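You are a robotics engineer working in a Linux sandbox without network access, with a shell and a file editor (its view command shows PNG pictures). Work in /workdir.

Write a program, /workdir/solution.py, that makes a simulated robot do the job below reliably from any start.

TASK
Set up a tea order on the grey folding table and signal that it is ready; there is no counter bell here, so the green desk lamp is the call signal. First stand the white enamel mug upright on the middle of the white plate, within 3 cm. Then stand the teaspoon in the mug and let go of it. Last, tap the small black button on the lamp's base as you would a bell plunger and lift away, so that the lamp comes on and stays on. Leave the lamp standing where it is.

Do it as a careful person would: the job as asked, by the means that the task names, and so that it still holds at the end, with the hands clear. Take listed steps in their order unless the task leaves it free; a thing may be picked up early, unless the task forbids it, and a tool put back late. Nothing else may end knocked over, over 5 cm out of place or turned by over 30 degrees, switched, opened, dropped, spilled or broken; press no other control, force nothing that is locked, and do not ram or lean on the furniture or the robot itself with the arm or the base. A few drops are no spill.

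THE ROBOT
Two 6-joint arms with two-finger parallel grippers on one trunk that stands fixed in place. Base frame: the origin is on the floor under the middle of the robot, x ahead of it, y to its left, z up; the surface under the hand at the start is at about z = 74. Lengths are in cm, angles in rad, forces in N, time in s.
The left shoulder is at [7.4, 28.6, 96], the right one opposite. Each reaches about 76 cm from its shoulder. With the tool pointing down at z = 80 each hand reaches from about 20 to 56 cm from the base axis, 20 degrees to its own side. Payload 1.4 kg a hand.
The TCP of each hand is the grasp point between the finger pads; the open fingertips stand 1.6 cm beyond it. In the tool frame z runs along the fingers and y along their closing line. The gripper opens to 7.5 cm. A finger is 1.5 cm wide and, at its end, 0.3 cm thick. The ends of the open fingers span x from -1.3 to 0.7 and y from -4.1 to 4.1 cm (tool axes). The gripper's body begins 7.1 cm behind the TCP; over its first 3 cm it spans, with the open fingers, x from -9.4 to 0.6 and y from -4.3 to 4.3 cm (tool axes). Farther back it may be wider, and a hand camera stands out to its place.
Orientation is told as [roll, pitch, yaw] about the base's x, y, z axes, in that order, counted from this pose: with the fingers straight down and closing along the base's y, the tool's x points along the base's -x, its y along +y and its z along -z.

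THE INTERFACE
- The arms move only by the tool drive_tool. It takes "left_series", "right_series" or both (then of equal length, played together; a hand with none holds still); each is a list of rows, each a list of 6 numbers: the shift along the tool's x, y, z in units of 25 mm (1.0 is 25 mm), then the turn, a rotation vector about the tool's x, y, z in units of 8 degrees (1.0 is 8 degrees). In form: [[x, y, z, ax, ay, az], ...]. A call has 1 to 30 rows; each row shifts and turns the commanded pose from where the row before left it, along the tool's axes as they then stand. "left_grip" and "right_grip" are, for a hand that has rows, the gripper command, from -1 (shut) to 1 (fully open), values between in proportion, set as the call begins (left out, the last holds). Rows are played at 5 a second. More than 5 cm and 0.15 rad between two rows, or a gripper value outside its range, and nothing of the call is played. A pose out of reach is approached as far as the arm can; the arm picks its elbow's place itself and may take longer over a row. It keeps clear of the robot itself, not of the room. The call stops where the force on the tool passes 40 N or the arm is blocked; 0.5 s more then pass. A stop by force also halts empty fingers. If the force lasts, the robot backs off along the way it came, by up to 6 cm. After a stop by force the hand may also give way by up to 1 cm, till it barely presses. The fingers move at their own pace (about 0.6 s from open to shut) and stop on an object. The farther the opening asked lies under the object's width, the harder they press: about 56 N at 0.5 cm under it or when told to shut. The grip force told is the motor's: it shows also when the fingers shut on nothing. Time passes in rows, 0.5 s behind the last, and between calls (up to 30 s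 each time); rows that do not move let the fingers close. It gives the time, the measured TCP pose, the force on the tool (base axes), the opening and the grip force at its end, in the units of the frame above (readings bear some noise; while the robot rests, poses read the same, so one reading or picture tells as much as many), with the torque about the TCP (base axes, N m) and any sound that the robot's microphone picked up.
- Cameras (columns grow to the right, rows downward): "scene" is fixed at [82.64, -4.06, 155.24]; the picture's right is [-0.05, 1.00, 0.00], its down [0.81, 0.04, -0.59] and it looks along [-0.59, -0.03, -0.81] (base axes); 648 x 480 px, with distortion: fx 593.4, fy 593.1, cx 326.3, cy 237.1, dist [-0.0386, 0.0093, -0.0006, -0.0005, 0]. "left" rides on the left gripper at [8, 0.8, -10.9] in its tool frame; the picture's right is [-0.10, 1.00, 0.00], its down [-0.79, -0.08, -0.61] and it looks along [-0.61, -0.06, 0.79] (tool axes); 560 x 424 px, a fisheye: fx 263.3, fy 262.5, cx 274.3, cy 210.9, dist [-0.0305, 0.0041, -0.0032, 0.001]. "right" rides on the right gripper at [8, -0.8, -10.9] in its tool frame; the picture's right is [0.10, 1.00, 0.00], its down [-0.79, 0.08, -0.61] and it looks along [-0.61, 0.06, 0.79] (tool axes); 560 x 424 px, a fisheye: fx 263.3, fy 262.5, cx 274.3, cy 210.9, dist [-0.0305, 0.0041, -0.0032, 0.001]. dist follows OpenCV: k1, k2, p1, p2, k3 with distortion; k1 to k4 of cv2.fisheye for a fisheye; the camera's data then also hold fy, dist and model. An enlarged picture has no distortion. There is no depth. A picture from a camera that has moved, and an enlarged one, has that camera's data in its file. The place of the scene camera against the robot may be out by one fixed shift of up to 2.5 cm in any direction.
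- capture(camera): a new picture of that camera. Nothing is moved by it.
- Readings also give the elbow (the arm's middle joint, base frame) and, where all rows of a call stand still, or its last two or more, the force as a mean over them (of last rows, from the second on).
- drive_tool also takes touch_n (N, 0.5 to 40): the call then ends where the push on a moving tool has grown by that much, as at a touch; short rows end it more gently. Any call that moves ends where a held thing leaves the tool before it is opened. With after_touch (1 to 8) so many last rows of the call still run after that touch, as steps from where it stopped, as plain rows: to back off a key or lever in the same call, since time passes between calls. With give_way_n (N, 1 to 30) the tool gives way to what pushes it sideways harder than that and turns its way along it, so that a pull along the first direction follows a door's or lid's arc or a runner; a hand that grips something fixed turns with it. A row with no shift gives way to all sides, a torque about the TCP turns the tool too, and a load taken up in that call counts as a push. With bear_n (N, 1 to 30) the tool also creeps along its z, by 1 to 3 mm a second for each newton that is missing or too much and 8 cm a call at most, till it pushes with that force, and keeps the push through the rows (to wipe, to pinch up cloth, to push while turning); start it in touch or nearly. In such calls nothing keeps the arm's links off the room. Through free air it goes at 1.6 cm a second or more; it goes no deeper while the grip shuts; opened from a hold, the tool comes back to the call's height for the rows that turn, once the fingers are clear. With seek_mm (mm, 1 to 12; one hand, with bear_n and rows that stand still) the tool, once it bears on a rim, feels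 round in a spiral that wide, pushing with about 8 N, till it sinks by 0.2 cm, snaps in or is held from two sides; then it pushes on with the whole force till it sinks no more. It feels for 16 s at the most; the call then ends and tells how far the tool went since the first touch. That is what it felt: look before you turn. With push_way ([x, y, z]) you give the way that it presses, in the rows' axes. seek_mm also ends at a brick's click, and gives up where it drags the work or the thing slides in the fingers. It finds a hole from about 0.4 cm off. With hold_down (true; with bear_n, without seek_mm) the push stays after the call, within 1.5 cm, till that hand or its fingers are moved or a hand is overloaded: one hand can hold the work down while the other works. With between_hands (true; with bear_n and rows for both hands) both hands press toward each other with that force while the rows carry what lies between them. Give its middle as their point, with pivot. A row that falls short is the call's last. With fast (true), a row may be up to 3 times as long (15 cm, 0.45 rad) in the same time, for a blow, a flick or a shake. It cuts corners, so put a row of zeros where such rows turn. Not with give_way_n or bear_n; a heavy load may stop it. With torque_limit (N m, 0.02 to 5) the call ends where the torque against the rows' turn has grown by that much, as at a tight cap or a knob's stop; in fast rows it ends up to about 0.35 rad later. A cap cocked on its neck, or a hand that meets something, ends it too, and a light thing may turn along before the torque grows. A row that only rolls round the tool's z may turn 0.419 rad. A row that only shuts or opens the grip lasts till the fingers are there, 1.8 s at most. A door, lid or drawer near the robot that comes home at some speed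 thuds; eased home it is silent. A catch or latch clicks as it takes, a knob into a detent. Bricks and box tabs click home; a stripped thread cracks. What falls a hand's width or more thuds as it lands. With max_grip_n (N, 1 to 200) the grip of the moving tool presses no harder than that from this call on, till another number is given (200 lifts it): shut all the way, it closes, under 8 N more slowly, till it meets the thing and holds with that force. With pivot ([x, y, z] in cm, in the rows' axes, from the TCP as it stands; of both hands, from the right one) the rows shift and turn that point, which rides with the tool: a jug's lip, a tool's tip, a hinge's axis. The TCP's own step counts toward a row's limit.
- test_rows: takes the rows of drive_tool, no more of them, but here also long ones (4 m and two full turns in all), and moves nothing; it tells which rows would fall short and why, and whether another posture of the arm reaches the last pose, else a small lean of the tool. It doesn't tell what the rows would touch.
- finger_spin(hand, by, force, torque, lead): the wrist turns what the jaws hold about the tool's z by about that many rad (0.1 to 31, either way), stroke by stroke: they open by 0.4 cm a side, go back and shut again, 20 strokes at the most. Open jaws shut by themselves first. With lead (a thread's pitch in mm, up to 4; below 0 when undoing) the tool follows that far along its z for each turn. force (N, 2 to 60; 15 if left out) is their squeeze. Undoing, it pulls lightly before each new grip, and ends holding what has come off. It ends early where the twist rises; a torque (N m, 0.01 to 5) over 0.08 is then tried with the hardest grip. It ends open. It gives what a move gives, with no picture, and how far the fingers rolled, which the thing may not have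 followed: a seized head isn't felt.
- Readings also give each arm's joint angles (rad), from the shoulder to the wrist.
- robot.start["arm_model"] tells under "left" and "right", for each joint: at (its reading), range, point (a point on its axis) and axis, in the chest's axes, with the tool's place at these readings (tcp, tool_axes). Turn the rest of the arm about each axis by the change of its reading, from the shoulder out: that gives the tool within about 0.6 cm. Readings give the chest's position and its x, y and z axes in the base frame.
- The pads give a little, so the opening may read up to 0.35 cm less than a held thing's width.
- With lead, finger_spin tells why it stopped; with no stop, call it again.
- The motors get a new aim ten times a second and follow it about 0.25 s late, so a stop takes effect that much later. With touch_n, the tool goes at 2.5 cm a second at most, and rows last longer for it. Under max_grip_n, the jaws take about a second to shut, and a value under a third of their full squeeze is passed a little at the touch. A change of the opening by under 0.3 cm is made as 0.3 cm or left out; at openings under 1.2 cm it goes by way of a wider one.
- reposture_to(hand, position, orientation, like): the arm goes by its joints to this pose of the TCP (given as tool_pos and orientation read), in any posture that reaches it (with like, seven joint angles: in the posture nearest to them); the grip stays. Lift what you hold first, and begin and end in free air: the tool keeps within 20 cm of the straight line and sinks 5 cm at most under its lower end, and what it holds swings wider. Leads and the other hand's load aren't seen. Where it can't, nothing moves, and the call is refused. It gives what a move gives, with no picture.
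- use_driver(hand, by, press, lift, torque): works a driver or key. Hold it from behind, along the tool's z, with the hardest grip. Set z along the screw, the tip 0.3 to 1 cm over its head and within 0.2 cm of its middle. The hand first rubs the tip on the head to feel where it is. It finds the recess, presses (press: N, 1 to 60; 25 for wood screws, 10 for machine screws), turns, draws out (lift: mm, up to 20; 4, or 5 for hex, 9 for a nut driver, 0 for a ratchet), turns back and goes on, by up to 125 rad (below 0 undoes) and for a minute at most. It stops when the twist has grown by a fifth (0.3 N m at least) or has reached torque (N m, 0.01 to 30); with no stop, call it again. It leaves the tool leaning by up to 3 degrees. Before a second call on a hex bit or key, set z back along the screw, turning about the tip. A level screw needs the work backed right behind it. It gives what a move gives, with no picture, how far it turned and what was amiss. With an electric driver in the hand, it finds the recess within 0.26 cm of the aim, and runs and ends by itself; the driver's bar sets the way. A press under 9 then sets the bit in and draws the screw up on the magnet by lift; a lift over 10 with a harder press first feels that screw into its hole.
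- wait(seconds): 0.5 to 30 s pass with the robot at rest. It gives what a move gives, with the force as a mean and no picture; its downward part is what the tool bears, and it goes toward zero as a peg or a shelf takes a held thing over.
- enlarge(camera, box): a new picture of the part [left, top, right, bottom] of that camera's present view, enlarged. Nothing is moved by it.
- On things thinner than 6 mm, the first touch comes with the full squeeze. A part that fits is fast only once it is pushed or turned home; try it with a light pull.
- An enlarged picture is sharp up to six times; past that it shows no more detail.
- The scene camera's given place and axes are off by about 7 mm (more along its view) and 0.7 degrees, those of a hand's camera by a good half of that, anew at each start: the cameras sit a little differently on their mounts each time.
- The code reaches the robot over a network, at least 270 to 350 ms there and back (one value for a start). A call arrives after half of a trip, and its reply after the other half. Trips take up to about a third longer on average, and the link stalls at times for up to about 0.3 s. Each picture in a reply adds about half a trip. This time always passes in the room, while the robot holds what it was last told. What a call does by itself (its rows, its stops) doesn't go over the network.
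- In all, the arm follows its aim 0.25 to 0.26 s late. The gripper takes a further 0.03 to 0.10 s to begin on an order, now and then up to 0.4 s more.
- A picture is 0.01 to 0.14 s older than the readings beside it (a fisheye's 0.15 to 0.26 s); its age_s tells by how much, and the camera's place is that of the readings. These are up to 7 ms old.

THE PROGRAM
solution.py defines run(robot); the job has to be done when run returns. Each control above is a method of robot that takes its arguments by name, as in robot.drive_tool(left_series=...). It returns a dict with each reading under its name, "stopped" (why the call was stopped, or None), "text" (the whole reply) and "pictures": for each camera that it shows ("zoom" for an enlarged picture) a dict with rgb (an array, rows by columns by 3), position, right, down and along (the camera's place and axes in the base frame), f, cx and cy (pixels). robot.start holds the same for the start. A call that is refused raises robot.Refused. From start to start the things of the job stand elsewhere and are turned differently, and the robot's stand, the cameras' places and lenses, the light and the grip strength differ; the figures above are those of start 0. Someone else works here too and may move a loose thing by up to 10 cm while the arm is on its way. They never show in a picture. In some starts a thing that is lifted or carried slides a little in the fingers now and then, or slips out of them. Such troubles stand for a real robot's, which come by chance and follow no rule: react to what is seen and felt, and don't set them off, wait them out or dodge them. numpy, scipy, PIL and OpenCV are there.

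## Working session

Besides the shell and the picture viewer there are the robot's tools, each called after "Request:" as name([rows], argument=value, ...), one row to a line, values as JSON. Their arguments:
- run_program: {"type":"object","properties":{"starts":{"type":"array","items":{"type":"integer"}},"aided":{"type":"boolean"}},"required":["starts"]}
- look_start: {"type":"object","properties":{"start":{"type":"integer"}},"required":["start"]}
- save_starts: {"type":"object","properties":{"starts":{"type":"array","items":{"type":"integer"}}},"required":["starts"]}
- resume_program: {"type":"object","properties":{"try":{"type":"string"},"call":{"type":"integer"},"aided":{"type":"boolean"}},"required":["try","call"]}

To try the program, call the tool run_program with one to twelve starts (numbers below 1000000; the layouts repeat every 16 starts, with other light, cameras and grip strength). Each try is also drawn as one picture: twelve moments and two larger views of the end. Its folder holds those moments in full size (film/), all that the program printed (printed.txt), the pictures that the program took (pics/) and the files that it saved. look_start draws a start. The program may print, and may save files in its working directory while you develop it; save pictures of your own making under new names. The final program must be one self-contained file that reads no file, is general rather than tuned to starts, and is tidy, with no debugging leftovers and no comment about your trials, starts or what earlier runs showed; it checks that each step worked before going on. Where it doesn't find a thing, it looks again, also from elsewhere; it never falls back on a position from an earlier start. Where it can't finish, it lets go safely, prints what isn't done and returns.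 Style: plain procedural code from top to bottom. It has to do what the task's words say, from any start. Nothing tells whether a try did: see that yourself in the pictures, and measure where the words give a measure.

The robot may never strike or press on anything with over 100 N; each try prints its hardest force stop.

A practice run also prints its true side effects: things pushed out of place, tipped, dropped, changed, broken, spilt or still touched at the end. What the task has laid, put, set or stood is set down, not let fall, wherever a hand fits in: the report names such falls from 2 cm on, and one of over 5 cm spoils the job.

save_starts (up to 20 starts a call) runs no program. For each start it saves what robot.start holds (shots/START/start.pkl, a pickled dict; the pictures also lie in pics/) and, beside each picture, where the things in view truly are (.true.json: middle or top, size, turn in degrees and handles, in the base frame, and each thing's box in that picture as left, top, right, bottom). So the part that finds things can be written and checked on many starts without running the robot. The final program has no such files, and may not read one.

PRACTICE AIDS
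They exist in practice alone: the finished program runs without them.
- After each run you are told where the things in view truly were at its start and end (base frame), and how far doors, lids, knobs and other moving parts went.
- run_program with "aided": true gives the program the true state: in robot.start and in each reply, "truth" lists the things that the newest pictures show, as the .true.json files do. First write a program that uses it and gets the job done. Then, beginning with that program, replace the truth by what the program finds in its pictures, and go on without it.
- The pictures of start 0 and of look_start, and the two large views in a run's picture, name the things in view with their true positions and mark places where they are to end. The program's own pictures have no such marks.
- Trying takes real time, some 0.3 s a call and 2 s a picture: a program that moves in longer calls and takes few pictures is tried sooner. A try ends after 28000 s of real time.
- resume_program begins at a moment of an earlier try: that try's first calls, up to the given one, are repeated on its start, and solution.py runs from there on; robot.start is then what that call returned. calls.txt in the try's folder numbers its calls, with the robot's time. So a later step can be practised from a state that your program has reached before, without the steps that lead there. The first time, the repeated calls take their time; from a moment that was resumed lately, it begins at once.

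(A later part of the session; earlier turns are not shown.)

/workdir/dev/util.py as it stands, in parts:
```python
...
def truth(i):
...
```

```bash
cd /workdir && cat src/5_move.py src/6_survey.py
```

```text
# ---------------------------------------------------------------- moving

def where(job, hand):
    """The hand's true pose."""
    pose = read_pose(job['reading'], hand)
    off = job['errors'][hand][:7] @ joint_levers(hand, pose[None, :3], axes_of(pose[None]))[0]
    return pose_of(pose[:3] + off[:3], turn(off[3:]) @ axes_of(pose))


def opening_of(job, hand):
    return job['reading'][hand + '_opening']


def rows_through(job, hand, poses):
    """The rows that take a hand from where it is through true poses."""
    P, R = poses[:, :3], axes_of(poses)
    for _ in range(3):
        off = job['errors'][hand][:7] @ joint_levers(hand, P, R)
        P, R = poses[:, :3] - off[:, :3], Rotation.from_rotvec(-off[:, 3:]).as_matrix() @ axes_of(poses)
    now = read_pose(job['reading'], hand)
    P, R = np.vstack([now[:3], P]), np.concatenate([axes_of(now)[None], R])
    shifts = np.einsum('nij,ni->nj', R[:-1], np.diff(P, axis=0))
    turns = Rotation.from_matrix(R[:-1].transpose(0, 2, 1) @ R[1:]).as_rotvec(degrees=True)
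    return np.c_[shifts / 2.5, turns / 8].tolist()


def play(job, hand, rows, opening=None, **options):
    """Play rows, with the fingers at an opening if one is given. Tells why they were stopped, if they were."""
    if opening is not None:
        options[hand + '_grip'] = float(2 * opening / FULL_OPENING - 1)
    for i in range(0, len(rows), 30):
        job['reading'] = job['robot'].drive_tool(**{hand + '_series': rows[i:i + 30]}, **options)
        if job['reading']['stopped']:
            return job['reading']['stopped']
    return None


def chain(stops, step=2.5):
    """Poses along straight legs from the first stop through the others."""
    return np.vstack([between(a, b, step) for a, b in zip(stops, stops[1:])])


def move(job, hand, *stops, step=2.5, **options):
    """Go straight from stop to stop."""
    rows = rows_through(job, hand, chain([where(job, hand), *stops], step))
    return play(job, hand, rows + [STILL], **options)


def set_fingers(job, hand, opening):
    play(job, hand, [STILL] * 4, opening)


def settle(job, hand, goal, within=0.15):
    """Take up what the soft joints have left short of a pose."""
    for _ in range(3):
        if np.linalg.norm(where(job, hand)[:3] - goal[:3]) > within:
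            move(job, hand, goal)


def gap_to_arm(job, hand, X):
    balls, radii, _ = arm_balls(hand, where(job, hand)[None], opening_of(job, hand))
    return (cdist(X.reshape(-1, 3), balls[0]) - radii).min(1).reshape(X.shape[:-1])


def gaps_along(job, hand, poses, opening, touching=()):
    """For each thing and pose: the gap to the arm and its load. Load and finger ends may touch the things named."""
    X, radii, room = arm_balls(hand, poses, opening, job['load'][hand])
    gaps = gaps_to_things(X, job['world'])
    for name in set(touching) & set(gaps):
        gaps[name][:, :len(job['load'][hand]) + FINGER_END_BALLS] = np.inf
    gaps['other arm'] = gap_to_arm(job, OTHER[hand], X) - 1.5
    return np.array([(gap - radii).min(1) for gap in gaps.values()] + [40 * (room - 0.04)])


def tightness(job, hand, poses, opening, touching=()):
    """A cost for each pose that grows as its gaps close."""
    gaps = gaps_along(job, hand, poses, opening, touching)
    return (0.12 * np.maximum(MARGIN - gaps, 0) ** 2 + 20 * np.maximum(0.3 - gaps, 0)).sum(0)


def clear_way(job, hand, start, goal, width):
    """The stops of the shortest way between two poses that keeps clear of things and within the joints' range."""
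    ends = gaps_along(job, hand, np.array([start, goal]), width).min(1)
    wanted = np.minimum(MARGIN, ends - 0.2 * np.abs(ends) - 0.1)
    detours = grid([0, -6, -12, 6], [0, -8, 8], [0, 5, 10, 16])
    ways = [[start, goal]] + [[start, shifted((start + goal) / 2, by), goal] for by in detours[1:]]
    ways += [[start, shifted(start, by), shifted(goal, by), goal] for by in detours[1:]]
    ways += [[start, shifted(start, by), goal] for by in detours[1:]]
    ways += [[start, shifted(goal, by), goal] for by in detours[1:]]
    ways.sort(key=lambda way: np.linalg.norm(np.diff(way, axis=0)[:, :3], axis=1).sum())
    best, least = None, np.inf
    for way in ways:
        short = (wanted - gaps_along(job, hand, chain(way, 2.0), width).min(1)).max()
        if short < least:
            best, least = way, short
        if least <= 0:
            break
    if least > 1.0:
        raise Setback('the %s hand has no clear way' % hand)
    return best


def travel(job, hand, goal, opening=None):
    way = clear_way(job, hand, where(job, hand), np.asarray(goal, float), max(opening_of(job, hand), opening or 0))
    stopped = move(job, hand, *way[1:], opening=opening)
    if stopped:
        raise Setback('the %s hand was stopped: %s' % (hand, stopped))


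def take(job, camera):
    raw = job['robot'].capture(camera=camera)['pictures'][camera]
    return corrected(prepare(raw, camera, job['reading']), job['errors'])


def look_at(job, hand, target, distance, heading, pitch, opening=0.0):
    """Take a picture of a place from the free viewpoint that is most like the one asked for."""
    tries = grid([0, 5, 10, 16], np.arange(-60, 61, 15), np.arange(-20, 31, 10))
    in_tool = CAMERA_IN_TOOL + (distance + tries[:, :1]) * CLEAR_OF_FINGERS
    poses = poses_with(in_tool, target, heading + tries[:, 1], pitch + tries[:, 2])
    cameras = poses[:, :3] + axes_of(poses) @ CAMERA_IN_TOOL
    rays = target + np.linspace(0.25, 1, 8)[:, None, None] * (cameras - target)
    sight = dict(gaps_to_things(rays, job['world']), arm=gap_to_arm(job, OTHER[hand], rays))
    hidden = np.min([sight[name].min(0) for name in ('lamp', 'trunk', 'mug', 'arm') if name in sight], 0) < 2.0
    clear = gaps_along(job, hand, poses, max(opening, opening_of(job, hand))).min(0)
    cost = np.abs(tries) @ [0.15, 0.03, 0.07] + 3 * hidden + 4 * np.maximum(3.5 - clear, 0)
    travel(job, hand, poses[cost.argmin()], opening)
    return take(job, hand)


def heading_from_shoulder(hand, place):
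    return heading_of(place - SHOULDER[hand])


def feel_down(job, hand, depth, step=0.3):
    """Sink in small steps until the hand stalls on something. Tells whether it did within depth."""
    for i in range(int(depth / step) + 1):
        before = where(job, hand)
        if play(job, hand, rows_through(job, hand, shifted(before, -step * UP)[None])):
            return True
        if i > 0 and before[2] - where(job, hand)[2] < 0.35 * step:
            play(job, hand, rows_through(job, hand, shifted(where(job, hand), step * UP)[None]))
            return True
    return False


def drawn_back(poses, by):
    """The poses moved back along the fingers."""
    return shifted(poses, -by * axes_of(poses)[..., 2])
# ---------------------------------------------------------------- finding things

def note_marks(job):
    """Bring the places of the plate, the mug and the button up to date with their landmarks."""
    heights = {'plate': RIM['plate'][1], 'mug': RIM['mug'][1], 'button': BUTTON_TOP}
    for kind, mark in job['mark'].items():
        job['world'][kind] = np.r_[job['marks'][mark], TABLE + heights[kind]]


def sight_button(job, pic, reach):
    near = np.r_[job['world'].get('button', lamp_point(job['world']['lamp'], BUTTON_ON_LAMP))[:2], TABLE + BUTTON_ON_LAMP[2]]
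    spot = find_button(pic, near, reach)
    if spot is not None:
        if 'button' not in job['mark']:
            job['mark']['button'] = new_mark(job, spot)
        add_point_sight(job, pic, job['mark']['button'], (0, 0, spot[2]), project(pic, spot))
    return spot is not None


def first_bearings(job, pics):
    """Find the plate and the mug in each picture by itself, and calibrate roughly on them."""
    for kind in RIM:
        found = []
        for pic in pics:
            start = vote_for_rim(pic, kind, standing_rim(kind, (50, 0))[:3], 34)
            rim, shares, edges = fit_rim([pic], kind, np.r_[start, 0, 0], np.array([3, 3, 2, 0.08, 0.08]))
            if shares[0] > 0.6:
                found.append((start, pic, edges[0]))
        if not found:
            raise Setback('the %s is not in sight' % kind)
        places = np.array([place for place, _, _ in found])
        near = cdist(places, places) < 7
        agreed = near[near.sum(1).argmax()]
        job['mark'][kind] = new_mark(job, places[agreed].mean(0))
        for _, pic, edges in compress(found, agreed):
            add_rim_sight(job, pic, job['mark'][kind], kind, edges)
    calibrate(job, 'soft_l1')
    note_marks(job)


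def survey(job):
    """Look over the table with both hands, place the things and calibrate arms and cameras."""
    world, start = job['world'], job['robot'].start
    pics = [prepare(raw, camera, start) for camera, raw in start['pictures'].items()]
    lamp = find_lamp(pics)
    if lamp is not None:
        world['lamp'] = lamp
    travel(job, 'left', REST['left'])
    for hand, lookouts in LOOKOUTS.items():
        for i, pose in enumerate(lookouts):
            travel(job, hand, pose, FULL_OPENING if i == 0 else 0.0)
            pics.append(take(job, hand))
        if hand == 'right':
            travel(job, hand, REST[hand])
            pics.append(take(job, 'scene'))
    bearings(job, pics)


def bearings(job, pics):
    world = job['world']
    first_bearings(job, pics)
    pics = [corrected(pic, job['errors']) for pic in pics]
    world['lamp'] = find_lamp(pics)
    job['sights'] = []
    for pic in pics:
        for kind in RIM:
            rim, shares, edges = fit_rim([pic], kind, standing_rim(kind, world[kind]), np.array([1, 1, 0.7, 0.05, 0.05]))
            if shares[0] > 0.45:
                add_rim_sight(job, pic, job['mark'][kind], kind, edges[0])
        sight_button(job, pic, 3.5)
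        if pic.get('opening', 0) > 7:
            add_fingertip_sights(job, pic)
    calibrate(job)
    note_marks(job)
    job['pics'] = pics


def search_rim(pics, kind, expected, leeway, reach):
    """Fit a rim where it is expected or, failing that, wherever it shows within reach. Gives None if it does not."""
    best = fit_rim(pics, kind, expected, leeway)
    if best[1].max() < 0.7:
        for pic in pics if reach else []:
            other = fit_rim(pics, kind, np.r_[vote_for_rim(pic, kind, expected[:3], reach), 0, 0], leeway)
            if (other[1] ** 2).sum() > (best[1] ** 2).sum():
                best = other
    return best if (best[1] ** 2).sum() > LEAST_SHARE[kind] ** 2 else None


def relocate(job, kind, pics, reach=13):
    """Find the standing plate or mug anew, and let the pictures improve the calibration. Gives its rim or None."""
    world = job['world']
    found = search_rim(pics, kind, np.r_[world[kind], 0, 0], np.array([2, 2, 0.7, 0.08, 0.08]), reach)
    if found is None:
        return None
    rim, shares, edges = found
    on_plate = kind == 'mug' and np.linalg.norm(rim[:2] - world['plate'][:2]) < 14
    if on_plate:
        job['mark'].pop(kind, None)
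        world[kind] = rim[:3]
        return rim
    if kind not in job['mark'] or np.linalg.norm(rim[:2] - world[kind][:2]) > 1.0:
        job['mark'][kind] = new_mark(job, rim)
    for pic, share, edge in zip(pics, shares, edges):
        if share > 0.45:
            add_rim_sight(job, pic, job['mark'][kind], kind, edge)
    calibrate(job)
    note_marks(job)
    return standing_rim(kind, world[kind])


def recorrected(job, pics):
    return [corrected(pic, job['errors']) for pic in pics]


def all_views(job):
    return [take(job, camera) for camera in ('left', 'right', 'scene')]
```

```bash
cd /workdir && cat src/7_mug.py src/8_spoon.py src/9_lamp.py src/9_zrun.py
```

```text
# ---------------------------------------------------------------- step 1: the mug onto the plate

def inspect_mug(job, hand):
    """Look at the mug, its handle and the plate from close by. Gives the mug's rim."""
    world, pics = job['world'], [take(job, 'scene')]
    for turned, distance, reach in ((-15, 24, 13), (35, 24, 13), (0, 36, 25), (-45, 36, 25), (50, 40, 35)):
        heading = heading_from_shoulder(hand, world['mug']) + turned
        pics = recorrected(job, pics[-2:]) + [look_at(job, hand, world['mug'], distance, heading, 10)]
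        before = world['mug']
        rim = relocate(job, 'mug', pics, reach)
        if rim is not None and turned != -15 and np.linalg.norm(rim[:2] - before[:2]) < 3:
            pics = recorrected(job, pics)
            relocate(job, 'plate', pics)
            world['handle'] = find_handle(pics, world['mug'])[0]
            return rim
    raise Setback('the mug is not to be seen standing')


def foot_of(rim):
    """The middle of the mug's foot, taken down to the level of its lowest point."""
    axis = turn([rim[3], rim[4], 0]) @ UP
    return rim[:3] - RIM['mug'][1] * axis - MUG_FOOT * np.hypot(axis[0], axis[1]) * UP


def mug_grips(world):
    """Poses that pinch the mug's wall at the rim or take its handle by the sides, and how awkward each is."""
    mug, handle = world['mug'], world['handle']
    heading, pitch, side = grid(np.arange(-90, 91, 10), np.arange(0, 61, 10), [-90, 90]).T
    depth = np.interp(pitch, [10, 60], [1.8, 0.5])
    wall = poses_with(np.zeros(3), mug + 4.0 * level(heading + side) - depth[:, None] * UP, heading, pitch)
    wall_cost = np.abs(pitch - 10) / 20 + 20 * (np.abs(wrap(heading + side - handle)) < 45)
    turned, pitch = grid([-10, 0, 10], np.arange(10, 61, 10)).T
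    strap = poses_with(np.zeros(3), mug + 6.7 * level(handle) - 1.8 * UP, wrap(handle + 180 + turned), pitch)
    strap_cost = HANDLE_COST + np.abs(pitch - 35) / 40 + np.abs(turned) / 15
    return np.vstack([wall, strap]), np.r_[wall_cost, strap_cost]


def lifted(poses, world):
    """The poses with the mug raised a little and started toward the plate."""
    way = (world['plate'] - world['mug']) * [1, 1, 0]
    return shifted(poses, CARRY_HEIGHT * UP + way * min(1, 2.0 / np.linalg.norm(way)))


def choose_mug_grip(job, hand):
    grips, cost = mug_grips(job['world'])
    cost += np.abs(grips[:, 3] - heading_from_shoulder(hand, grips[:, :3])) / 80
    for poses in (drawn_back(grips, 6.0), drawn_back(grips, 3.0), grips, lifted(grips, job['world'])):
        cost += tightness(job, hand, poses, MUG_OPENING, touching=('mug', 'handle'))
    if cost.min() > 30:
        raise Setback('the hand has no room at the mug')
    return grips[cost.argmin()]


def hold_mug(job, hand, rim):
    """Note how a mug with this rim sits in the hand."""
    pose = where(job, hand)
    P, R, tilt = pose[:3], axes_of(pose), turn([rim[3], rim[4], 0])
    job['hold'] = (rim[:3] - P) @ R, tilt @ UP @ R
    ring = 3.3 * level(np.arange(0, 360, 45))
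    balls = rim[:3] + np.vstack([ring - 0.8 * UP, ring - 6.8 * UP]) @ tilt.T
    job['load'][hand] = list(np.c_[(balls - P) @ R, np.ones(16)])


def held_rim(job, hand):
    pose = where(job, hand)
    centre, axis = (axes_of(pose) @ part for part in job['hold'])
    return np.r_[pose[:3] + centre, -np.arcsin(axis[1]), np.arcsin(axis[0])]


def check_mug_hold(job, hand, pics):
    """Measure how the mug sits in the hand; it may have slid down and swung about the fingers."""
    rim, grip = held_rim(job, hand), where(job, hand)[:3]
    hinge = level(heading_of(rim[:3] - grip) + 90)
    fits = []
    for slid, swung in grid([0, 0.9, 1.8, 2.7], [0, 0.2, 0.4, -0.2]):
        start = np.r_[grip + turn(swung * hinge) @ (rim[:3] - slid * UP - grip), rim[3:] + swung * hinge[:2]]
        fits.append(fit_rim(pics, 'mug', start, np.array([0.7, 0.7, 0.7, 0.05, 0.05]))[:2])
        if len(fits) == 1 and fits[0][1].max() > 0.55:
            break
    found, shares = max(fits, key=lambda fit: (fit[1] ** 2).sum() - 0.02 * np.linalg.norm(fit[0][:3] - rim[:3]))
    note('hold', rim, found - rim, shares, opening_of(job, hand))
    if (shares ** 2).sum() > 0.45 ** 2:
        hold_mug(job, hand, found)


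def grasp_mug(job, hand):
    world = job['world']
    grip, seen = choose_mug_grip(job, hand), world['mug']
    travel(job, hand, drawn_back(grip, 6.0), MUG_OPENING)
    rim = relocate(job, 'mug', all_views(job))
    if rim is None or np.linalg.norm(rim[:2] - seen[:2]) > 1.2:
        raise Setback('the mug is no longer where it was')
    grip = shifted(grip, world['mug'] - seen)
    settle(job, hand, drawn_back(grip, 4.5), 0.3)
    if move(job, hand, grip, step=1.0, touch_n=20):
        raise Setback('the fingers met something at the mug')
    settle(job, hand, grip, 0.3)
    hold_mug(job, hand, rim)
    set_fingers(job, hand, 0.0)
    note('gripped', grip, where(job, hand), opening_of(job, hand), job['reading'][hand + '_finger_force'])
    up = lifted(grip, world)
    del world['mug']
    job['mark'].pop('mug', None)
    stopped = move(job, hand, shifted(grip, 1.2 * UP), up, step=0.8)
    check_still_held(job, hand, 'mug', stopped)
    check_mug_hold(job, hand, all_views(job))


def check_still_held(job, hand, name, stopped):
    if stopped or opening_of(job, hand) < 0.12:
        raise Setback('the %s did not come along: %s' % (name, stopped or 'the fingers are empty'))


def pose_over_plate(job, hand):
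    """The pose that has the held mug at carrying height over the plate's middle, turned only as the arm needs."""
    pose, turns = where(job, hand), np.arange(-90, 91, 10)
    foot = (foot_of(held_rim(job, hand)) - pose[:3]) @ axes_of(pose)
    poses = poses_with(foot, np.r_[job['world']['plate'][:2], TABLE + CARRY_HEIGHT], pose[3] + turns, pose[4])
    down = shifted(poses, (PLATE_FLOOR - CARRY_HEIGHT) * UP)
    cost = np.abs(turns) / 30 + sum(tightness(job, hand, p, 1.0, ('plate', 'table')) for p in (down, drawn_back(down, 6)))
    return poses[cost.argmin()]


def carry_mug(job, hand):
    """Take the mug over the plate in short legs, watching how it hangs and where the plate is."""
    for _ in range(16):
        start, goal = where(job, hand), pose_over_plate(job, hand)
        if np.linalg.norm(goal[:3] - start[:3]) < 0.8:
            return
        level_start = np.r_[start[:2], goal[2], start[3:]]
        legs = np.vstack([level_start, chain(clear_way(job, hand, level_start, goal, 1.0), 1.6)])[:5]
        check_still_held(job, hand, 'mug', move(job, hand, *legs))
        near = np.linalg.norm(goal[:2] - legs[-1, :2]) < 1.0
        pics = all_views(job) if near else [take(job, hand)]
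        check_mug_hold(job, hand, pics)
        if near:
            relocate(job, 'plate', pics)
    raise Setback('the mug could not be brought over the plate')


def set_mug_down(job, hand):
    """Lower the mug until it rests on what is under it, and let go."""
    foot = foot_of(held_rim(job, hand))
    off_middle = np.linalg.norm(foot[:2] - job['world']['plate'][:2])
    under = np.interp(off_middle, [2.5, 6.0, 14.0, 14.5], [PLATE_FLOOR, RIM['plate'][1], RIM['plate'][1], 0])
    drop = foot[2] - TABLE - under - 0.8
    if drop > 0:
        move(job, hand, shifted(where(job, hand), -drop * UP), step=0.6, touch_n=20)
    touched = feel_down(job, hand, 3.0 if off_middle > 2.5 else 2.1)
    note('set down', touched, foot_of(held_rim(job, hand)), job['world']['plate'])
    release_mug(job, hand)


def release_mug(job, hand):
    foot = foot_of(held_rim(job, hand))
    on_plate = np.linalg.norm(foot[:2] - job['world']['plate'][:2]) < 12
    job['world']['mug'] = np.r_[foot[:2], TABLE + on_plate * PLATE_FLOOR + RIM['mug'][1]]
    job['world'].pop('handle', None)
    job['load'][hand] = []
    set_fingers(job, hand, MUG_OPENING)
    move(job, hand, drawn_back(where(job, hand), 6.0), step=1.2)


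def mug_off_middle(job, hand):
    """How far the mug stands from the plate's middle."""
    rim = inspect_mug(job, hand)
    note('mug stands', rim, job['world']['plate'])
    return np.linalg.norm((rim[:2] + foot_of(rim)[:2]) / 2 - job['world']['plate'][:2])


def stand_mug_on_plate(job):
    world = job['world']
    hand = 'right' if world['mug'][1] + world['plate'][1] < 16 else 'left'
    watcher = OTHER[hand]
    for attempt in range(7):
        try:
            if mug_off_middle(job, hand) < (1.3 if attempt < 4 else 2.2):
                return
            look_at(job, watcher, (world['mug'] + world['plate']) / 2, 44, 75 if watcher == 'right' else -75, 25)
            grasp_mug(job, hand)
            carry_mug(job, hand)
            set_mug_down(job, hand)
        except Setback as setback:
            print('Trying the mug again:', setback)
            if not job['load'][hand]:
                move(job, hand, drawn_back(where(job, hand), 3.0))
            elif opening_of(job, hand) < 0.12:
                release_mug(job, hand)
            else:
                set_mug_down(job, hand)
    raise Setback('the mug does not stand on the middle of the plate')
# ---------------------------------------------------------------- step 2: the teaspoon into the mug

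def inspect_spoon(job, hand):
    """Look at the lying spoon from close by, and farther round if it is not there."""
    world = job['world']
    for distance, turned, reach in ((22, 0, 14), (22, 40, 14), (36, -40, 30), (40, 30, 40), (22, 0, 14), (22, -40, 14)):
        target = world['spoon'][:3]
        pic = look_at(job, hand, target, distance, heading_from_shoulder(hand, target) + turned, 0)
        spoon, scores = find_spoon([pic, take(job, 'scene')], target, reach)
        note('spoon', spoon, scores)
        if (scores ** 2).sum() > 0.25:
            world['spoon'] = spoon
            if distance < 30 and np.linalg.norm(spoon[:2] - target[:2]) < 4:
                return
    raise Setback('the teaspoon is not to be seen')


def spoon_grips(spoon):
    """Poses that pinch the lying spoon's handle with the fingers slanted toward its bowl, and how awkward each is."""
    slant, flip = grid(np.arange(0, 46, 5), [0, 1]).T
    place = spoon[:3] + SPOON_GRIP * level(spoon[3]) - SPOON_MIDDLE * UP
    return poses_with(FINGERTIP, place, wrap(spoon[3] + 180 * flip), slant * (1 - 2 * flip)), np.abs(slant - 25) / 20


def spoon_in_tool(pose, centre, along, face):
    R = axes_of(pose)
    return (centre - pose[:3]) @ R, along @ R, face @ R


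def poses_in_mug(job, hand, hold, headings):
    """Poses that stand a spoon, held in this way, bowl down in the mug, and how awkward each is."""
    centre, along, _ = hold
    heading, lean = grid(headings, [10, 15, 20, 25, 30, 35]).T
    slant = np.degrees(np.arctan2(-along[0], along[2]))
    tip, way = centre + SPOON_HALF * along, np.sign(slant)
    length = np.linalg.norm(tip - FINGERTIP)
    depth = np.minimum(RIM['mug'][1] - MUG_FLOOR - 0.3, length * np.cos(np.radians(lean)) - 1.0)
    place = job['world']['mug'] + (way * lean / 20)[:, None] * level(heading) - depth[:, None] * UP
    poses = poses_with(tip, place, heading, way * lean - slant)
    cost = np.abs(lean - 22) / 12
    for p in (poses, shifted(poses, SPOON_DIP * UP), drawn_back(poses, 5.0)):
        cost += tightness(job, hand, p, 2.0, touching=('mug', 'plate', 'table', 'handle'))
    return poses, cost


def choose_spoon_grip(job, hand):
    """The grip from which this hand can best go on to stand the spoon in the mug, and its cost."""
    spoon = job['world']['spoon']
    grips, cost = spoon_grips(spoon)
    for poses in (grips, shifted(grips, 4.0 * UP)):
        cost += tightness(job, hand, poses, SPOON_OPENING, touching=('table',))
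    for i in np.flatnonzero(cost < 30):
        hold = spoon_in_tool(grips[i], spoon[:3], level(spoon[3]), UP)
        cost[i] += poses_in_mug(job, hand, hold, np.arange(-170, 171, 10))[1].min()
    return grips[cost.argmin()], cost.min()


def hold_spoon(job, hand, hold):
    job['hold'] = hold
    job['load'][hand] = [(*(hold[0] + place * hold[1]), 1.2) for place in (2.0, 4.0, 6.0)]


def grasp_spoon(job, hand):
    world = job['world']
    grip, cost = choose_spoon_grip(job, hand)
    if cost > 30:
        raise Setback('the teaspoon cannot be brought to the mug from where it lies')
    travel(job, hand, shifted(grip, 4.0 * UP), SPOON_OPENING)
    seen = world['spoon']
    spoon, scores = refine_spoon([take(job, hand)], seen)
    note('near spoon', spoon, spoon - seen, scores)
    if scores[0] < 0.3:
        raise Setback('the teaspoon is no longer where it was')
    grip = shifted(grip, spoon[:3] + SPOON_GRIP * level(spoon[3]) - seen[:3] - SPOON_GRIP * level(seen[3]))
    grip[3] += spoon[3] - seen[3]
    settle(job, hand, shifted(grip, 2.0 * UP), 0.2)
    move(job, hand, shifted(grip, 0.8 * UP), step=0.6)
    touched = feel_down(job, hand, 1.8)
    set_fingers(job, hand, 0.0)
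    note('gripped', touched, grip, where(job, hand), opening_of(job, hand))
    pose = where(job, hand)
    hold_spoon(job, hand, spoon_in_tool(np.r_[pose[:2], grip[2], pose[3:]], spoon[:3], level(spoon[3]), UP))
    check_still_held(job, hand, 'teaspoon', move(job, hand, shifted(pose, 4.0 * UP), step=1.0))
    note('lifted', opening_of(job, hand))


def check_spoon_hold(job, hand, pics):
    """Measure how the spoon sits in the hand; it may have slid along or swung about the fingers."""
    pose = where(job, hand)
    P, R = pose[:3], axes_of(pose)
    centre, along, face = job['hold']
    best = np.zeros(5)
    for spans in ((2.0, 0.7, 0.06, 0.3, 0.3), (0.4, 0.08, 0.04, 0.3, 0.3)):
        tries = best + spans * grid(np.linspace(-1, 1, 7), np.linspace(-1, 1, 19), *[[-1, 0, 1]] * 3)
        swing = Rotation.from_rotvec(tries[:, 1:2] * [0, 1, 0] + tries[:, 2:3] * face)
        holds = np.array([FINGERTIP + swing.apply(centre - FINGERTIP + tries[:, :1] * along + tries[:, 3:4] * face
                                                  + tries[:, 4:] * [0, 1, 0]), swing.apply(along), swing.apply(face)])
        scores = spoon_scores(pics, P + holds[0] @ R.T, holds[1] @ R.T, holds[2] @ R.T)
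        k = ((scores ** 2).sum(0) - 0.01 * np.abs(tries) @ [1, 4, 4, 1, 1]).argmax()
        best = tries[k]
    note('spoon hold', best, scores[:, k], opening_of(job, hand))
    if (scores[:, k] ** 2).sum() > 0.15:
        hold_spoon(job, hand, tuple(holds[:, k]))


def lower_spoon_into_mug(job, hand):
    world, watcher = job['world'], OTHER[hand]
    poses, cost = poses_in_mug(job, hand, job['hold'], np.arange(-170, 171, 10))
    goal = poses[(cost + np.abs(poses[:, 3] - where(job, hand)[3]) / 200).argmin()]
    travel(job, hand, shifted(goal, SPOON_DIP * UP))
    check_still_held(job, hand, 'teaspoon', None)
    natural = heading_from_shoulder(watcher, world['mug'])
    side_on = natural + (goal[3] - natural) % 180 - 90
    look_at(job, watcher, world['mug'] + 4 * UP, 28, side_on, 35)
    for _ in range(4):
        pics = all_views(job)
        relocate(job, 'mug', pics)
        check_spoon_hold(job, hand, pics)
        poses, cost = poses_in_mug(job, hand, job['hold'], goal[3] + np.arange(-30, 31, 10))
        goal = poses[(cost + np.abs(poses[:, 3:5] - goal[3:5]).sum(1) / 20).argmin()]
        above = shifted(goal, SPOON_DIP * UP)
        note('above', above, where(job, hand))
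        if np.abs(above - where(job, hand)).max() < 1.2:
            break
        check_still_held(job, hand, 'teaspoon', move(job, hand, above))
    move(job, hand, shifted(goal, (SPOON_DIP - 2.5) * UP))
    stopped = move(job, hand, goal, step=1.0, touch_n=12)
    note('down', goal, where(job, hand), stopped)
    all_views(job)
    job['load'][hand] = []
    set_fingers(job, hand, 2.4)
    move(job, hand, drawn_back(where(job, hand), 5.0), step=1.2)
    world['spoon stands'] = True


def stand_spoon_in_mug(job):
    world, hand = job['world'], 'left'
    travel(job, 'right', REST['right'])
    world['spoon'] = find_spoon(recorrected(job, job['pics']), np.array([45, 0, TABLE + SPOON_MIDDLE]), 36)[0]
    inspect_spoon(job, hand)
    grasp_spoon(job, hand)
    lower_spoon_into_mug(job, hand)
    travel(job, hand, REST[hand])
    look_at(job, 'right', world['mug'], 24, 20, 0)
    look_at(job, 'right', world['mug'], 24, 70, 0)
    take(job, 'scene')
# ---------------------------------------------------------------- step 3: the button

def choose_tap(job, hand):
    """The pose in which the shut fingertips rest on the button."""
    button = job['world']['button']
    turned, pitch = grid(np.arange(-90, 91, 10), np.arange(0, 56, 5)).T
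    poses = poses_with(FINGERTIP_EDGE, button, heading_from_shoulder(hand, button) + turned, pitch)
    cost = np.abs(turned) / 60 + np.abs(pitch - 15) / 20
    for p in (poses, shifted(poses, 3.0 * UP)):
        cost += tightness(job, hand, p, 0.0, touching=('foot', 'table'))
    return poses[cost.argmin()]


def tap_button(job, hand, force):
    world = job['world']
    tap, seen = choose_tap(job, hand), world['button']
    travel(job, hand, shifted(tap, 3.0 * UP), 0.0)
    note('button', sight_button(job, take(job, hand), 3.0))
    calibrate(job)
    note_marks(job)
    note(world['button'] - seen)
    tap = shifted(tap, world['button'] - seen)
    move(job, hand, shifted(tap, 1.6 * UP))
    settle(job, hand, shifted(tap, 1.0 * UP), 0.12)
    all_views(job)
    note('hover', tap, where(job, hand))
    rows = rows_through(job, hand, shifted(np.array([where(job, hand)] * 9), np.r_[-0.35 * np.arange(1, 8), -1.0, 1.0][:, None] * UP))
    play(job, hand, rows, touch_n=force, after_touch=2)
    note('tapped', where(job, hand), job['reading'].get('sound'), job['reading']['text'][-200:])
    move(job, hand, shifted(tap, 3.0 * UP))
    all_views(job)


def switch_lamp_on(job):
    world, hand = job['world'], 'left'
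    look_at(job, 'right', lamp_point(world['lamp'], (4.6, -17, 0)), 40, 30, 25)
    for turned in (-25, 25):
        sight_button(job, look_at(job, hand, world['button'], 20, heading_from_shoulder(hand, world['button']) + turned, 15), 3.0)
    calibrate(job)
    note_marks(job)
    tap_button(job, hand, 10)
    for hand in REST:
        travel(job, hand, REST[hand])
def new_job(robot):
    return {'robot': robot, 'reading': robot.start, 'world': {}, 'load': {'left': [], 'right': []},
            'errors': {name: 0 * sizes for name, sizes in ERROR_SIZES.items()},
            'sights': [], 'marks': np.zeros((0, 2)), 'mark': {}}


def run(robot):
    job = new_job(robot)
    survey(job)
    stand_mug_on_plate(job)
    stand_spoon_in_mug(job)
    switch_lamp_on(job)
```

```bash
cd /workdir && cat dev/build.py dev/tail.py dev/load.py; ls runs shots
```

```text
import glob,sys
parts=[open(f).read().rstrip('\n') for f in sorted(glob.glob('/workdir/src/[0-9]_*.py'))]
s='\n\n\n'.join(parts)+'\n'
if 'final' not in sys.argv:
    s+=open('/workdir/dev/tail.py').read()
    for a in sys.argv[1:]: s+='\n'+open(a).read()
compile(s,'solution.py','exec'); open('/workdir/solution.py','w').write(s); print(len(s.splitlines()),'lines')


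# ======== development wrapper
import pickle as _pk, time as _tm, traceback as _tb
_LOG = []; _OUT = []; _JOB = []
def note(*a):
    _OUT.append('[%d] ' % len(_LOG) + ' '.join(str(np.round(np.asarray(x, float), 2).tolist()) if isinstance(x, (np.ndarray, float, np.floating)) else str(x) for x in a))
def _strip(r):
    r = dict(r)
    if 'pictures' in r: r['pictures'] = {c: {k: v for k, v in p.items() if k != 'rgb'} for c, p in r['pictures'].items()}
    return r
class _Spy:
    def __init__(s, robot): s._r = robot; s.start = robot.start; s.Refused = robot.Refused
    def __getattr__(s, n):
        f = getattr(s._r, n)
        def g(**k):
            r = f(**k); _LOG.append((n, k, _strip(r)))
            if r.get('stopped'): note('STOP', r['stopped'])
            return r
        return g
def _trace(name):
    f = globals()[name]
    def g(*a, **k):
        t = _tm.process_time()
        try: r = f(*a, **k)
        except Exception as e:
            note(name, 'raised', repr(e)); raise
        note(name, [x for x in a if isinstance(x, str)], '%.1fs' % (_tm.process_time() - t), '->', *(r if isinstance(r, tuple) else [r])[:_TRACE[name]])
        return r
    globals()[name] = g
_new_job = new_job
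def new_job(robot):
    j = _new_job(robot); _JOB.append(j); return j
_run = run
def run(robot):
    for n in _TRACE:
        if n in globals(): _trace(n)
    try: (globals().get('_probe') or _run)(_Spy(robot))
    except Exception: print(_tb.format_exc()[-900:])
    if _JOB:
        j = _JOB[0]; note('world', {k: np.round(np.asarray(v, float), 1).tolist() for k, v in j['world'].items()})
        for k, v in j['errors'].items(): note(k, v / ERROR_SIZES[k])
    _pk.dump((_strip(robot.start), _LOG), open('log.pkl', 'wb')); open('notes.txt', 'w').write('\n'.join(_OUT) + '\n')
_TRACE = {'find_handle': 2}
import sys,glob; sys.path.insert(0,'/workdir/dev')
from util import load_pic,truth,start,dots,circ,pickle,os,json
from util import grid as sheet
for _f in sorted(glob.glob('/workdir/src/[0-9]_*.py')): exec(compile(open(_f).read(),_f,'exec'))
np.set_printoptions(linewidth=200,suppress=True)
def load_run(d):
    d=glob.glob('/workdir/runs/'+d+'*')[0] if not os.path.isdir(d) else d
    s,log=pickle.load(open(d+'/log.pkl','rb'))
    for c,p in s['pictures'].items(): p['rgb']=cv2.imread(f'{d}/pics/000_{c}.png')[:,:,::-1].copy()
    files=iter(sorted([f for f in glob.glob(d+'/pics/*.png') if not os.path.basename(f).startswith('000')],key=lambda f:int(os.path.basename(f).split('_')[0])))
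    for name,k,r in log:
        for c,p in r.get('pictures',{}).items():
            f=next(files,None)
            if f: assert f.endswith(c+'.png'); p['rgb']=cv2.imread(f)[:,:,::-1].copy()
    return s,log
class Done(BaseException): pass
class Replay:
    class Refused(Exception): pass
    def __init__(s,d,upto=None,strict=True): s.start,s.log=load_run(d); s.n=0; s.upto=upto or len(s.log)
    def __getattr__(s,name):
        def g(**k):
            if s.n>=s.upto: raise Done()
            n,kk,r=s.log[s.n]
            if n!=name: raise Done(f'call {s.n+1}: {name} vs {n}')
            s.n+=1; return r
        return g
def show(d,ns,path='/workdir/pics/a.png',n=4,size=(400,303),cams=None):
    s,log=load_run(d); ims=[]
    for k,(name,kk,r) in enumerate(log):
        for c,p in r.get('pictures',{}).items():
            if k+1 in ns and (cams is None or c in cams):
                im=p['rgb'].copy(); cv2.putText(im,f'{k+1} {c}',(5,24),0,0.9,(255,255,0),2); ims.append(im)
    sheet(ims,n,path,size)
def note(*a): print(*[np.round(np.asarray(x,float),2).tolist() if isinstance(x,(np.ndarray,float,np.floating)) else x for x in a])
def true_job(i):
    class R: start=start(i)
    job=new_job(R); T=truth(i); w=job['world']
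    w.update(lamp=np.r_[T['desk lamp']['centre'][:2],0],plate=np.r_[T['side plate']['centre'][:2],75.9],mug=np.r_[T['enamel mug']['centre'][:2],81.8],handle=-90.,button=np.r_[T['lamp button']['centre'][:2],77])
    job['reading']=dict(R.start)
    for h in REST: put(job,h,REST[h])
    return job,T
def put(job,h,p): job['reading'][h+'_tool_pos']=p[:3]; job['reading'][h+'_orientation']=np.radians([p[5],-p[4],p[3]])
runs:
002_start12
003_start8
004_start8
005_start15
005_start2
005_start7
005_start9
006_start9
008_start3
009_start0
009_start12
010_start1
010_start9
011_start9
012_start9

shots:
0
1
10
11
12
13
14
15
16
17
18
19
2
3
4
5
6
7
8
9
```

```bash
cd /workdir && cat dev/c3.py dev/c2.py dev/p_tap.py dev/t5.py; cat shots/9/pics/*scene*.true.json | head -c 2500; ls runs/012_start9 runs/011_start9 runs/011_start9/pics; cat runs/011_start9/notes.txt
```

```text
from load import *
D=pickle.load(open('dev/sights.pkl','rb'))
def torque(pic,com_tool):
    P,R=pic['tool']; _,ax,pt=solve_arm(pic['camera'],P[None],R[None]); ax,pt=ax[0],pt[0]
    com=[(pt[1]+pt[2])/2,(pt[2]+pt[3])/2,pt[4],P+R@com_tool]; m=[1.2,1.0,0.5,0.9]
    q=np.radians(0)
    return np.array([sum(mm*np.cross(c-pt[j],-UP)@ax[j] for c,mm,k in zip(com,m,[1,2,3,5]) if k>=j) for j in range(6)])*0.0981
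NU={'plate':(0.06,0.0),'mug':(0.13,-0.1),'button':(0,-0.3)}
def fit(i,h,com,cs,ls,soft=0.05):
    S,names,tr,err=D[i]
    V=[s for s in S if s[0]['camera']==h]; TQ=[torque(s[0],com) for s in V]
    def res(x):
        e=x[:13]*ERROR_SIZES[h]; out=[]; M=x[25:].reshape(3,2)
        for (pic,mark,pts,px,ac),tq in zip(V,TQ):
            ee=e.copy(); ee[:6]+=x[13:19]*cs*tq+x[19:25]*ls*np.tanh(tq/soft)
            p=corrected(pic,{h:ee})
            if mark is None: X=p['hand'][0]+pts@p['hand'][1].T
            else:
                k=names[mark]; X=pts.copy(); X[:,2]+=NU[k][1]
                if k!='button': X[:,:2]*=1+NU[k][0]/RIM[k][0]
                X=X+np.r_[tr[k]+M[mark],0]
            out.append(((project(p,X)-px)*ac).sum(1))
        return np.concatenate(out+[0.5*x[:25],0.5*x[25:]/0.08])
    return least_squares(res,np.r_[err[h]/ERROR_SIZES[h],np.zeros(18)],loss='cauchy',f_scale=.7,ftol=1e-4)
C=np.array([0,.004,.004,.015,.03,.05]); L=np.array([0,0,0,.006,.006,.006])
for name,com,cs,ls in (('none',[-3.3,0,-11],0*C,0*L),('comp',[-3.3,0,-11],C,0*L),('lash',[-3.3,0,-11],C*[0,1,1,0,0,0],L),('both',[-3.3,0,-11],C,L)):
    F=[fit(i,h,com,cs,ls) for i in D for h in REST]; print(name,[round(f.cost) for f in F])
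    if name in('comp','both'):
        for f in F: print(f.x[:7].round(1),f.x[7:13].round(1),(f.x[14:19]*cs[1:]*1000).round(0),(f.x[22:25]*ls[3:]*1000).round(0))
from load import *
D=pickle.load(open('dev/sights.pkl','rb'))
def torque(pic):
    P,R=pic['tool']; _,ax,pt=solve_arm(pic['camera'],P[None],R[None]); ax,pt=ax[0],pt[0]
    com=[(pt[1]+pt[2])/2,(pt[2]+pt[3])/2,pt[4],P+R@[-3.3,0,-11]]; m=[1.2,1.0,0.5,0.9]
    return np.array([sum(mm*np.cross(c-pt[j],-UP)@ax[j] for c,mm,k in zip(com,m,[1,2,3,5]) if k>=j) for j in range(6)])*0.0981
for mode in ('plain','nuis','comp','lash'):
  print(mode)
  for i,(S,names,tr,err) in D.items():
    for h in REST:
        V=[s for s in S if s[0]['camera']==h]; TQ=[torque(s[0]) for s in V]
        def res(x):
            e=x[:13]*ERROR_SIZES[h]; nu=x[13:18]; out=[]
            for (pic,mark,pts,px,ac),tq in zip(V,TQ):
                ee=e.copy(); ee[:6]+=x[18:24]*0.005*tq+x[24:30]*0.005*np.tanh(tq/0.05)
                p=corrected(pic,{h:ee})
                if mark is None: X=p['hand'][0]+pts@p['hand'][1].T
                else:
                    k=names[mark]; X=pts.copy()
                    if k=='plate': X[:,:2]*=1+nu[0]/9.95; X[:,2]+=nu[1]
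                    elif k=='mug': X[:,:2]*=1+nu[2]/4.15; X[:,2]+=nu[3]
                    else: X[:,2]+=nu[4]
                    X=X+np.r_[tr[k],0]
                out.append(((project(p,X)-px)*ac).sum(1))
            w=np.r_[np.ones(13),np.full(5,1e3 if mode=='plain' else 2),np.full(6,1 if mode in('comp',) else 1e3),np.full(6,1 if mode=='lash' else 1e3)]
            return np.concatenate(out+[0.5*x*w])
        f=least_squares(res,np.r_[err[h]/ERROR_SIZES[h],np.zeros(17)],loss='soft_l1',f_scale=.7,ftol=1e-5); x=f.x
        print(i,h[0],'cost %.0f'%f.cost,x[:7].round(1),x[7:13].round(1),x[13:18].round(2),(x[19:23]+x[25:29]).round(1))
def _probe(robot):
    job = new_job(robot); survey(job); world = job['world']; hand = 'left'
    look_at(job, 'right', world['button'], 30, 75, 30)
    for turned in (-25, 25):
        sight_button(job, look_at(job, hand, world['button'], 20, heading_from_shoulder(hand, world['button']) + turned, 15), 3.0)
    calibrate(job); note_marks(job)
    tap = choose_tap(job, hand)
    def zoom():
        p = take(job, 'right'); u, v = project(p, world['button']); robot.enlarge(camera='right', box=[int(u-35), int(v-25), int(u+35), int(v+45)])
    travel(job, hand, shifted(tap, 3.0 * UP), 0.0); take(job, hand)
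    move(job, hand, shifted(tap, 1.6 * UP)); settle(job, hand, shifted(tap, 1.0 * UP), 0.12); note('tap', tap); take(job, 'scene'); zoom()
    for i in range(9):
        play(job, 'left', rows_through(job, 'left', shifted(where(job, 'left'), [0, 0, -0.3])[None]))
        r = job['reading']; t = robot.capture(camera='left')['truth']
        note('down', where(job, 'left')[:3], np.array(r['left_contact_force']), [x['now'] for x in t if x['name'] == 'lamp button'], r['text'].split('\n')[-1][:60] if 'sound' in r['text'] else '')
        if i in (2, 5): zoom()
        if r['left_contact_force'][2] > 16: break
    zoom(); move(job, hand, shifted(tap, 4.0 * UP)); all_views(job); zoom()
from load import *
import time
for i in range(16):
    job,T=true_job(i); w=job['world']; w['mug']=w['plate']*[1,1,0]+[0,0,82.5]; w['spoon']=np.r_[T['teaspoon']['centre'][:2],74.7,T['teaspoon']['yaw']]
    t=time.time(); g,c=choose_spoon_grip(job,'left'); t=time.time()-t
    P,C=poses_in_mug(job,'left',spoon_in_tool(g,w['spoon'][:3],level(w['spoon'][3]),UP),np.arange(-170,171,10)); p=P[C.argmin()]
    tap=choose_tap(job,'left')
    note(i,g[3:5],c,p[2:5],C.min(),'R',choose_spoon_grip(job,'right')[1],'t',t,'tap',tap[3:5],tightness(job,'left',tap[None],0,('foot','table')))
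    if c>6: note(gaps_along(job,'left',g[None],3,('table',))[:,0],gaps_along(job,'left',p[None],2,('mug','plate','table','handle'))[:,0])
{"time_s": 0.0, "things": [{"name": "enamel mug", "centre": [58.1, -15.7, 78.0], "size": [11.8, 8.6, 8.0], "yaw": -90.0, "tilt": 0, "foot_top_z": [74.0, 82.0], "handles": [[58.1, -21.4, 79.1]], "box": [401, 301, 469, 385]}, {"name": "side plate", "centre": [39.7, -11.1, 75.0], "size": [20.0, 19.7, 2.0], "yaw": 97.0, "tilt": 0, "foot_top_z": [74.0, 76.0], "box": [248, 269, 381, 362]}, {"name": "teaspoon", "centre": [41.9, 15.6, 74.7], "size": [14.0, 2.9, 1.4], "yaw": -72.0, "tilt": 0, "foot_top_z": [74.0, 75.4], "handles": [[41.3, 17.4, 74.7]], "box": [366, 202, 382, 244]}, {"name": "lamp button", "centre": [59.2, 17.3, 76.6], "handles": [[59.2, 17.3, 77.0]], "moves": "slides", "axis": [0.0, 0.0, -1.0], "now": -0.0, "shut_open": [0.0, 0.3], "box": [465, 221, 474, 227]}, {"name": "lamp gooseneck", "centre": [65.7, 13.2, 96.7], "moves": "turns", "axis": [0.0, 0.0, 1.0], "pivot": [65.0, 15.6, 94.8], "now": -0.0, "shut_open": [-70.0, 70.0]}, {"name": "lamp neck", "centre": [64.5, 18.7, 91.3], "moves": "turns", "axis": [1.0, 0.0, 0.0], "pivot": [64.2, 20.7, 87.5], "now": 0.2, "shut_open": [-35.0, 30.0], "box": [508, 140, 520, 168]}, {"name": "lamp shade", "centre": [67.7, 6.4, 97.9], "handles": [[67.1, 8.5, 100.7]], "moves": "turns", "axis": [1.0, 0.0, 0.0], "pivot": [66.4, 10.7, 98.6], "now": 0.0, "shut_open": [-50.0, 40.0], "box": [502, 104, 580, 215]}]}runs/011_start9:
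calls.txt
film
film.png
log.pkl
notes.txt
pics
printed.txt
solution.py

runs/011_start9/pics:
000_left.json
000_left.png
000_right.json
000_right.png
000_scene.json
000_scene.png
004_right.json
004_right.png
006_right.json
006_right.png
009_right.json
009_right.png
011_right.json
011_right.png
014_scene.json
014_scene.png
016_left.json
016_left.png
019_left.json
019_left.png
021_left.json
021_left.png
024_left.json
024_left.png
027_right.json
027_right.png
029_left.json
029_left.png
032_left.json
032_left.png
034_left.json
034_left.png
038_scene.json
038_scene.png
039_right.json
039_right.png
040_zoom.json
040_zoom.png
042_left.json
042_left.png
044_left.json
044_left.png
047_left.json
047_left.png
048_right.json
048_right.png
049_zoom.json
049_zoom.png
051_left.json
051_left.png
053_left.json
053_left.png
056_left.json
056_left.png
057_right.json
057_right.png
058_zoom.json
058_zoom.png
060_left.json
060_left.png
062_left.json
062_left.png
065_left.json
065_left.png
066_right.json
066_right.png
067_zoom.json
067_zoom.png
069_left.json
069_left.png
070_right.json
070_right.png
071_scene.json
071_scene.png
072_right.json
072_right.png
073_zoom.json
073_zoom.png

runs/012_start9:
calls.txt
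film
film.png
log.pkl
notes.txt
pics
printed.txt
solution.py
[29] tap [58.5, 16.78, 78.27, -14.14, 50.0, 0.0]
[34] down [58.47, 16.78, 78.97] [-0.1, 0.4, 2.8] [-0.0] 
[36] down [58.48, 16.77, 78.76] [-0.5, -0.7, 2.0] [-0.0] 
[38] down [58.47, 16.77, 78.43] [-0.9, -0.4, 2.4] [-0.0] 
[42] down [58.44, 16.78, 78.05] [-1.0, -1.3, 2.2] [-0.0] 
[44] down [58.45, 16.87, 77.71] [-0.9, -1.0, 0.9] [-0.0] 
[46] down [58.49, 16.77, 77.58] [-0.1, -0.7, 1.7] [-0.0] 
[50] down [58.4, 16.77, 77.0] [-0.7, -0.6, 2.1] [-0.0] 
[52] down [58.53, 16.77, 76.89] [-2.1, -0.6, 2.8] [-0.0] 
[54] down [58.57, 16.79, 76.92] [-2.1, 0.1, 3.5] [0.04] 
[62] world {'lamp': [64.1, 14.7, 2.8], 'plate': [39.8, -11.5, 75.9], 'mug': [58.1, -15.0, 81.8], 'button': [59.4, 16.6, 77.0]}
[62] left [-0.37, 0.32, -0.53, -0.85, -0.3, 0.8, 0.0, 0.67, 0.4, 0.27, 0.08, -1.91, -0.02]
[62] right [-0.19, 0.02, 0.15, -0.34, -0.04, 0.14, 0.36, 1.65, -0.68, 0.29, -0.09, -1.98, 0.11]
[62] scene [0.66, -0.14, -1.87, -0.25, 0.28, -0.66]
```

View /workdir/start0/pics/000_scene.png

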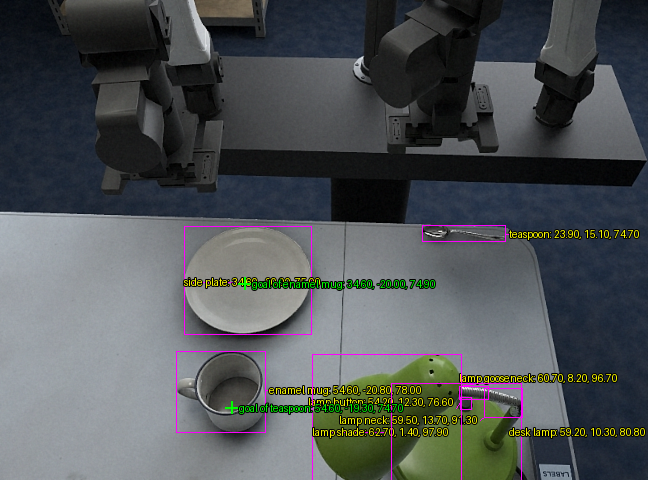

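```bash
cd /workdir && python3 - <<'E'
import sys; sys.path.insert(0,'dev')
from load import *
fs=['027_right','029_left','032_left','034_left','040_zoom','049_zoom','058_zoom','065_left','067_zoom']
ims=[]
for f in fs:
    im=cv2.imread(f'runs/011_start9/pics/{f}.png')[:,:,::-1].copy(); cv2.putText(im,f,(5,24),0,0.9,(255,255,0),2); ims.append(im)
sheet(ims,3,'pics/a.png',(500,379))
for i in range(16):
    T=truth(i); print(i,[ (k,T[k]['centre'][:2],T[k].get('yaw')) for k in ('enamel mug','side plate','teaspoon','lamp button','desk lamp') if k in T])
E
```

```text
0 [('enamel mug', [54.6, -19.25], -90.0), ('side plate', [34.6, -20.0], -73.0), ('teaspoon', [23.9, 15.1], -93.0), ('lamp button', [54.2, 12.3], None), ('desk lamp', [59.2, 10.3], -90.0)]
1 [('enamel mug', [56.9, -5.95], -90.0), ('side plate', [32.6, 5.2], -151.0), ('teaspoon', [32.4, 24.4], 2.0), ('lamp button', [54.2, 22.3], None), ('desk lamp', [59.2, 20.3], -90.0)]
2 [('enamel mug', [50.8, -10.35], -90.0), ('side plate', [31.9, -2.9], -170.0), ('teaspoon', [30.8, 26.8], 140.0), ('lamp button', [49.2, 17.3], None), ('desk lamp', [54.2, 15.3], -90.0)]
3 [('enamel mug', [64.5, -7.45], -90.0), ('side plate', [44.8, -12.8], -88.0), ('teaspoon', [36.1, 5.5], 46.0), ('lamp button', [54.2, 17.3], None), ('desk lamp', [59.2, 15.3], -90.0)]
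4 [('enamel mug', [63.0, -23.05], -90.0), ('side plate', [35.7, -10.0], 104.0), ('teaspoon', [45.7, 19.8], -110.0), ('lamp button', [59.2, 17.3], None), ('desk lamp', [64.2, 15.3], None)]
5 [('enamel mug', [60.8, -20.05], -90.0), ('side plate', [43.5, -15.4], -98.0), ('teaspoon', [30.7, 25.4], 55.0), ('lamp button', [54.2, 17.3], None), ('desk lamp', [59.2, 15.3], -90.0)]
6 [('enamel mug', [61.3, -4.8500000000000005], -90.0), ('side plate', [35.9, -16.4], 106.0), ('teaspoon', [30.2, 21.9], -119.0), ('lamp button', [54.2, 12.3], None), ('desk lamp', [59.2, 10.3], -90.0)]
7 [('enamel mug', [54.8, -17.25], -90.0), ('side plate', [34.8, -8.0], 63.0), ('teaspoon', [39.8, 20.3], -158.0), ('lamp button', [54.2, 22.3], None), ('desk lamp', [59.2, 20.3], -90.0)]
8 [('enamel mug', [55.9, -14.149999999999999], -90.0), ('side plate', [36.6, -3.0], 97.0), ('teaspoon', [31.3, 25.5], 30.0), ('lamp button', [54.2, 17.3], None), ('desk lamp', [59.2, 15.3], -90.0)]
9 [('enamel mug', [58.1, -14.149999999999999], -90.0), ('side plate', [39.7, -11.1], 97.0), ('teaspoon', [41.9, 15.6], -72.0), ('lamp button', [59.2, 17.3], None), ('desk lamp', [64.2, 15.3], None)]
10 [('enamel mug', [57.5, -21.75], -90.0), ('side plate', [33.3, -12.5], 116.0), ('teaspoon', [41.3, 16.4], -93.0), ('lamp button', [54.2, 12.3], None), ('desk lamp', [59.2, 10.3], -90.0)]
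11 [('enamel mug', [59.3, -16.05], -90.0), ('side plate', [40.2, -6.5], 111.0), ('teaspoon', [41.8, 15.5], -7.0), ('lamp button', [54.2, 22.3], None), ('desk lamp', [59.2, 20.3], -90.0)]
12 [('enamel mug', [59.9, -5.45], -90.0), ('side plate', [33.2, -13.5], 131.0), ('teaspoon', [38.3, 17.9], 91.0), ('lamp button', [54.2, 12.3], None), ('desk lamp', [59.2, 10.3], -90.0)]
13 [('enamel mug', [69.7, -7.8500000000000005], -90.0), ('side plate', [47.7, -17.2], 18.0), ('teaspoon', [46.6, 10.4], -119.0), ('lamp button', [59.2, 17.3], None), ('desk lamp', [64.2, 15.3], None)]
14 [('enamel mug', [60.6, -6.05], -90.0), ('side plate', [34.9, -7.9], 24.0), ('teaspoon', [45.8, 13.8], 98.0), ('lamp button', [54.2, 12.3], None), ('desk lamp', [59.2, 10.3], -90.0)]
15 [('enamel mug', [52.9, -16.95], -90.0), ('side plate', [33.3, -0.7], -67.0), ('teaspoon', [34.0, 28.1], -174.0), ('lamp button', [54.2, 22.3], None), ('desk lamp', [59.2, 20.3], -90.0)]
```

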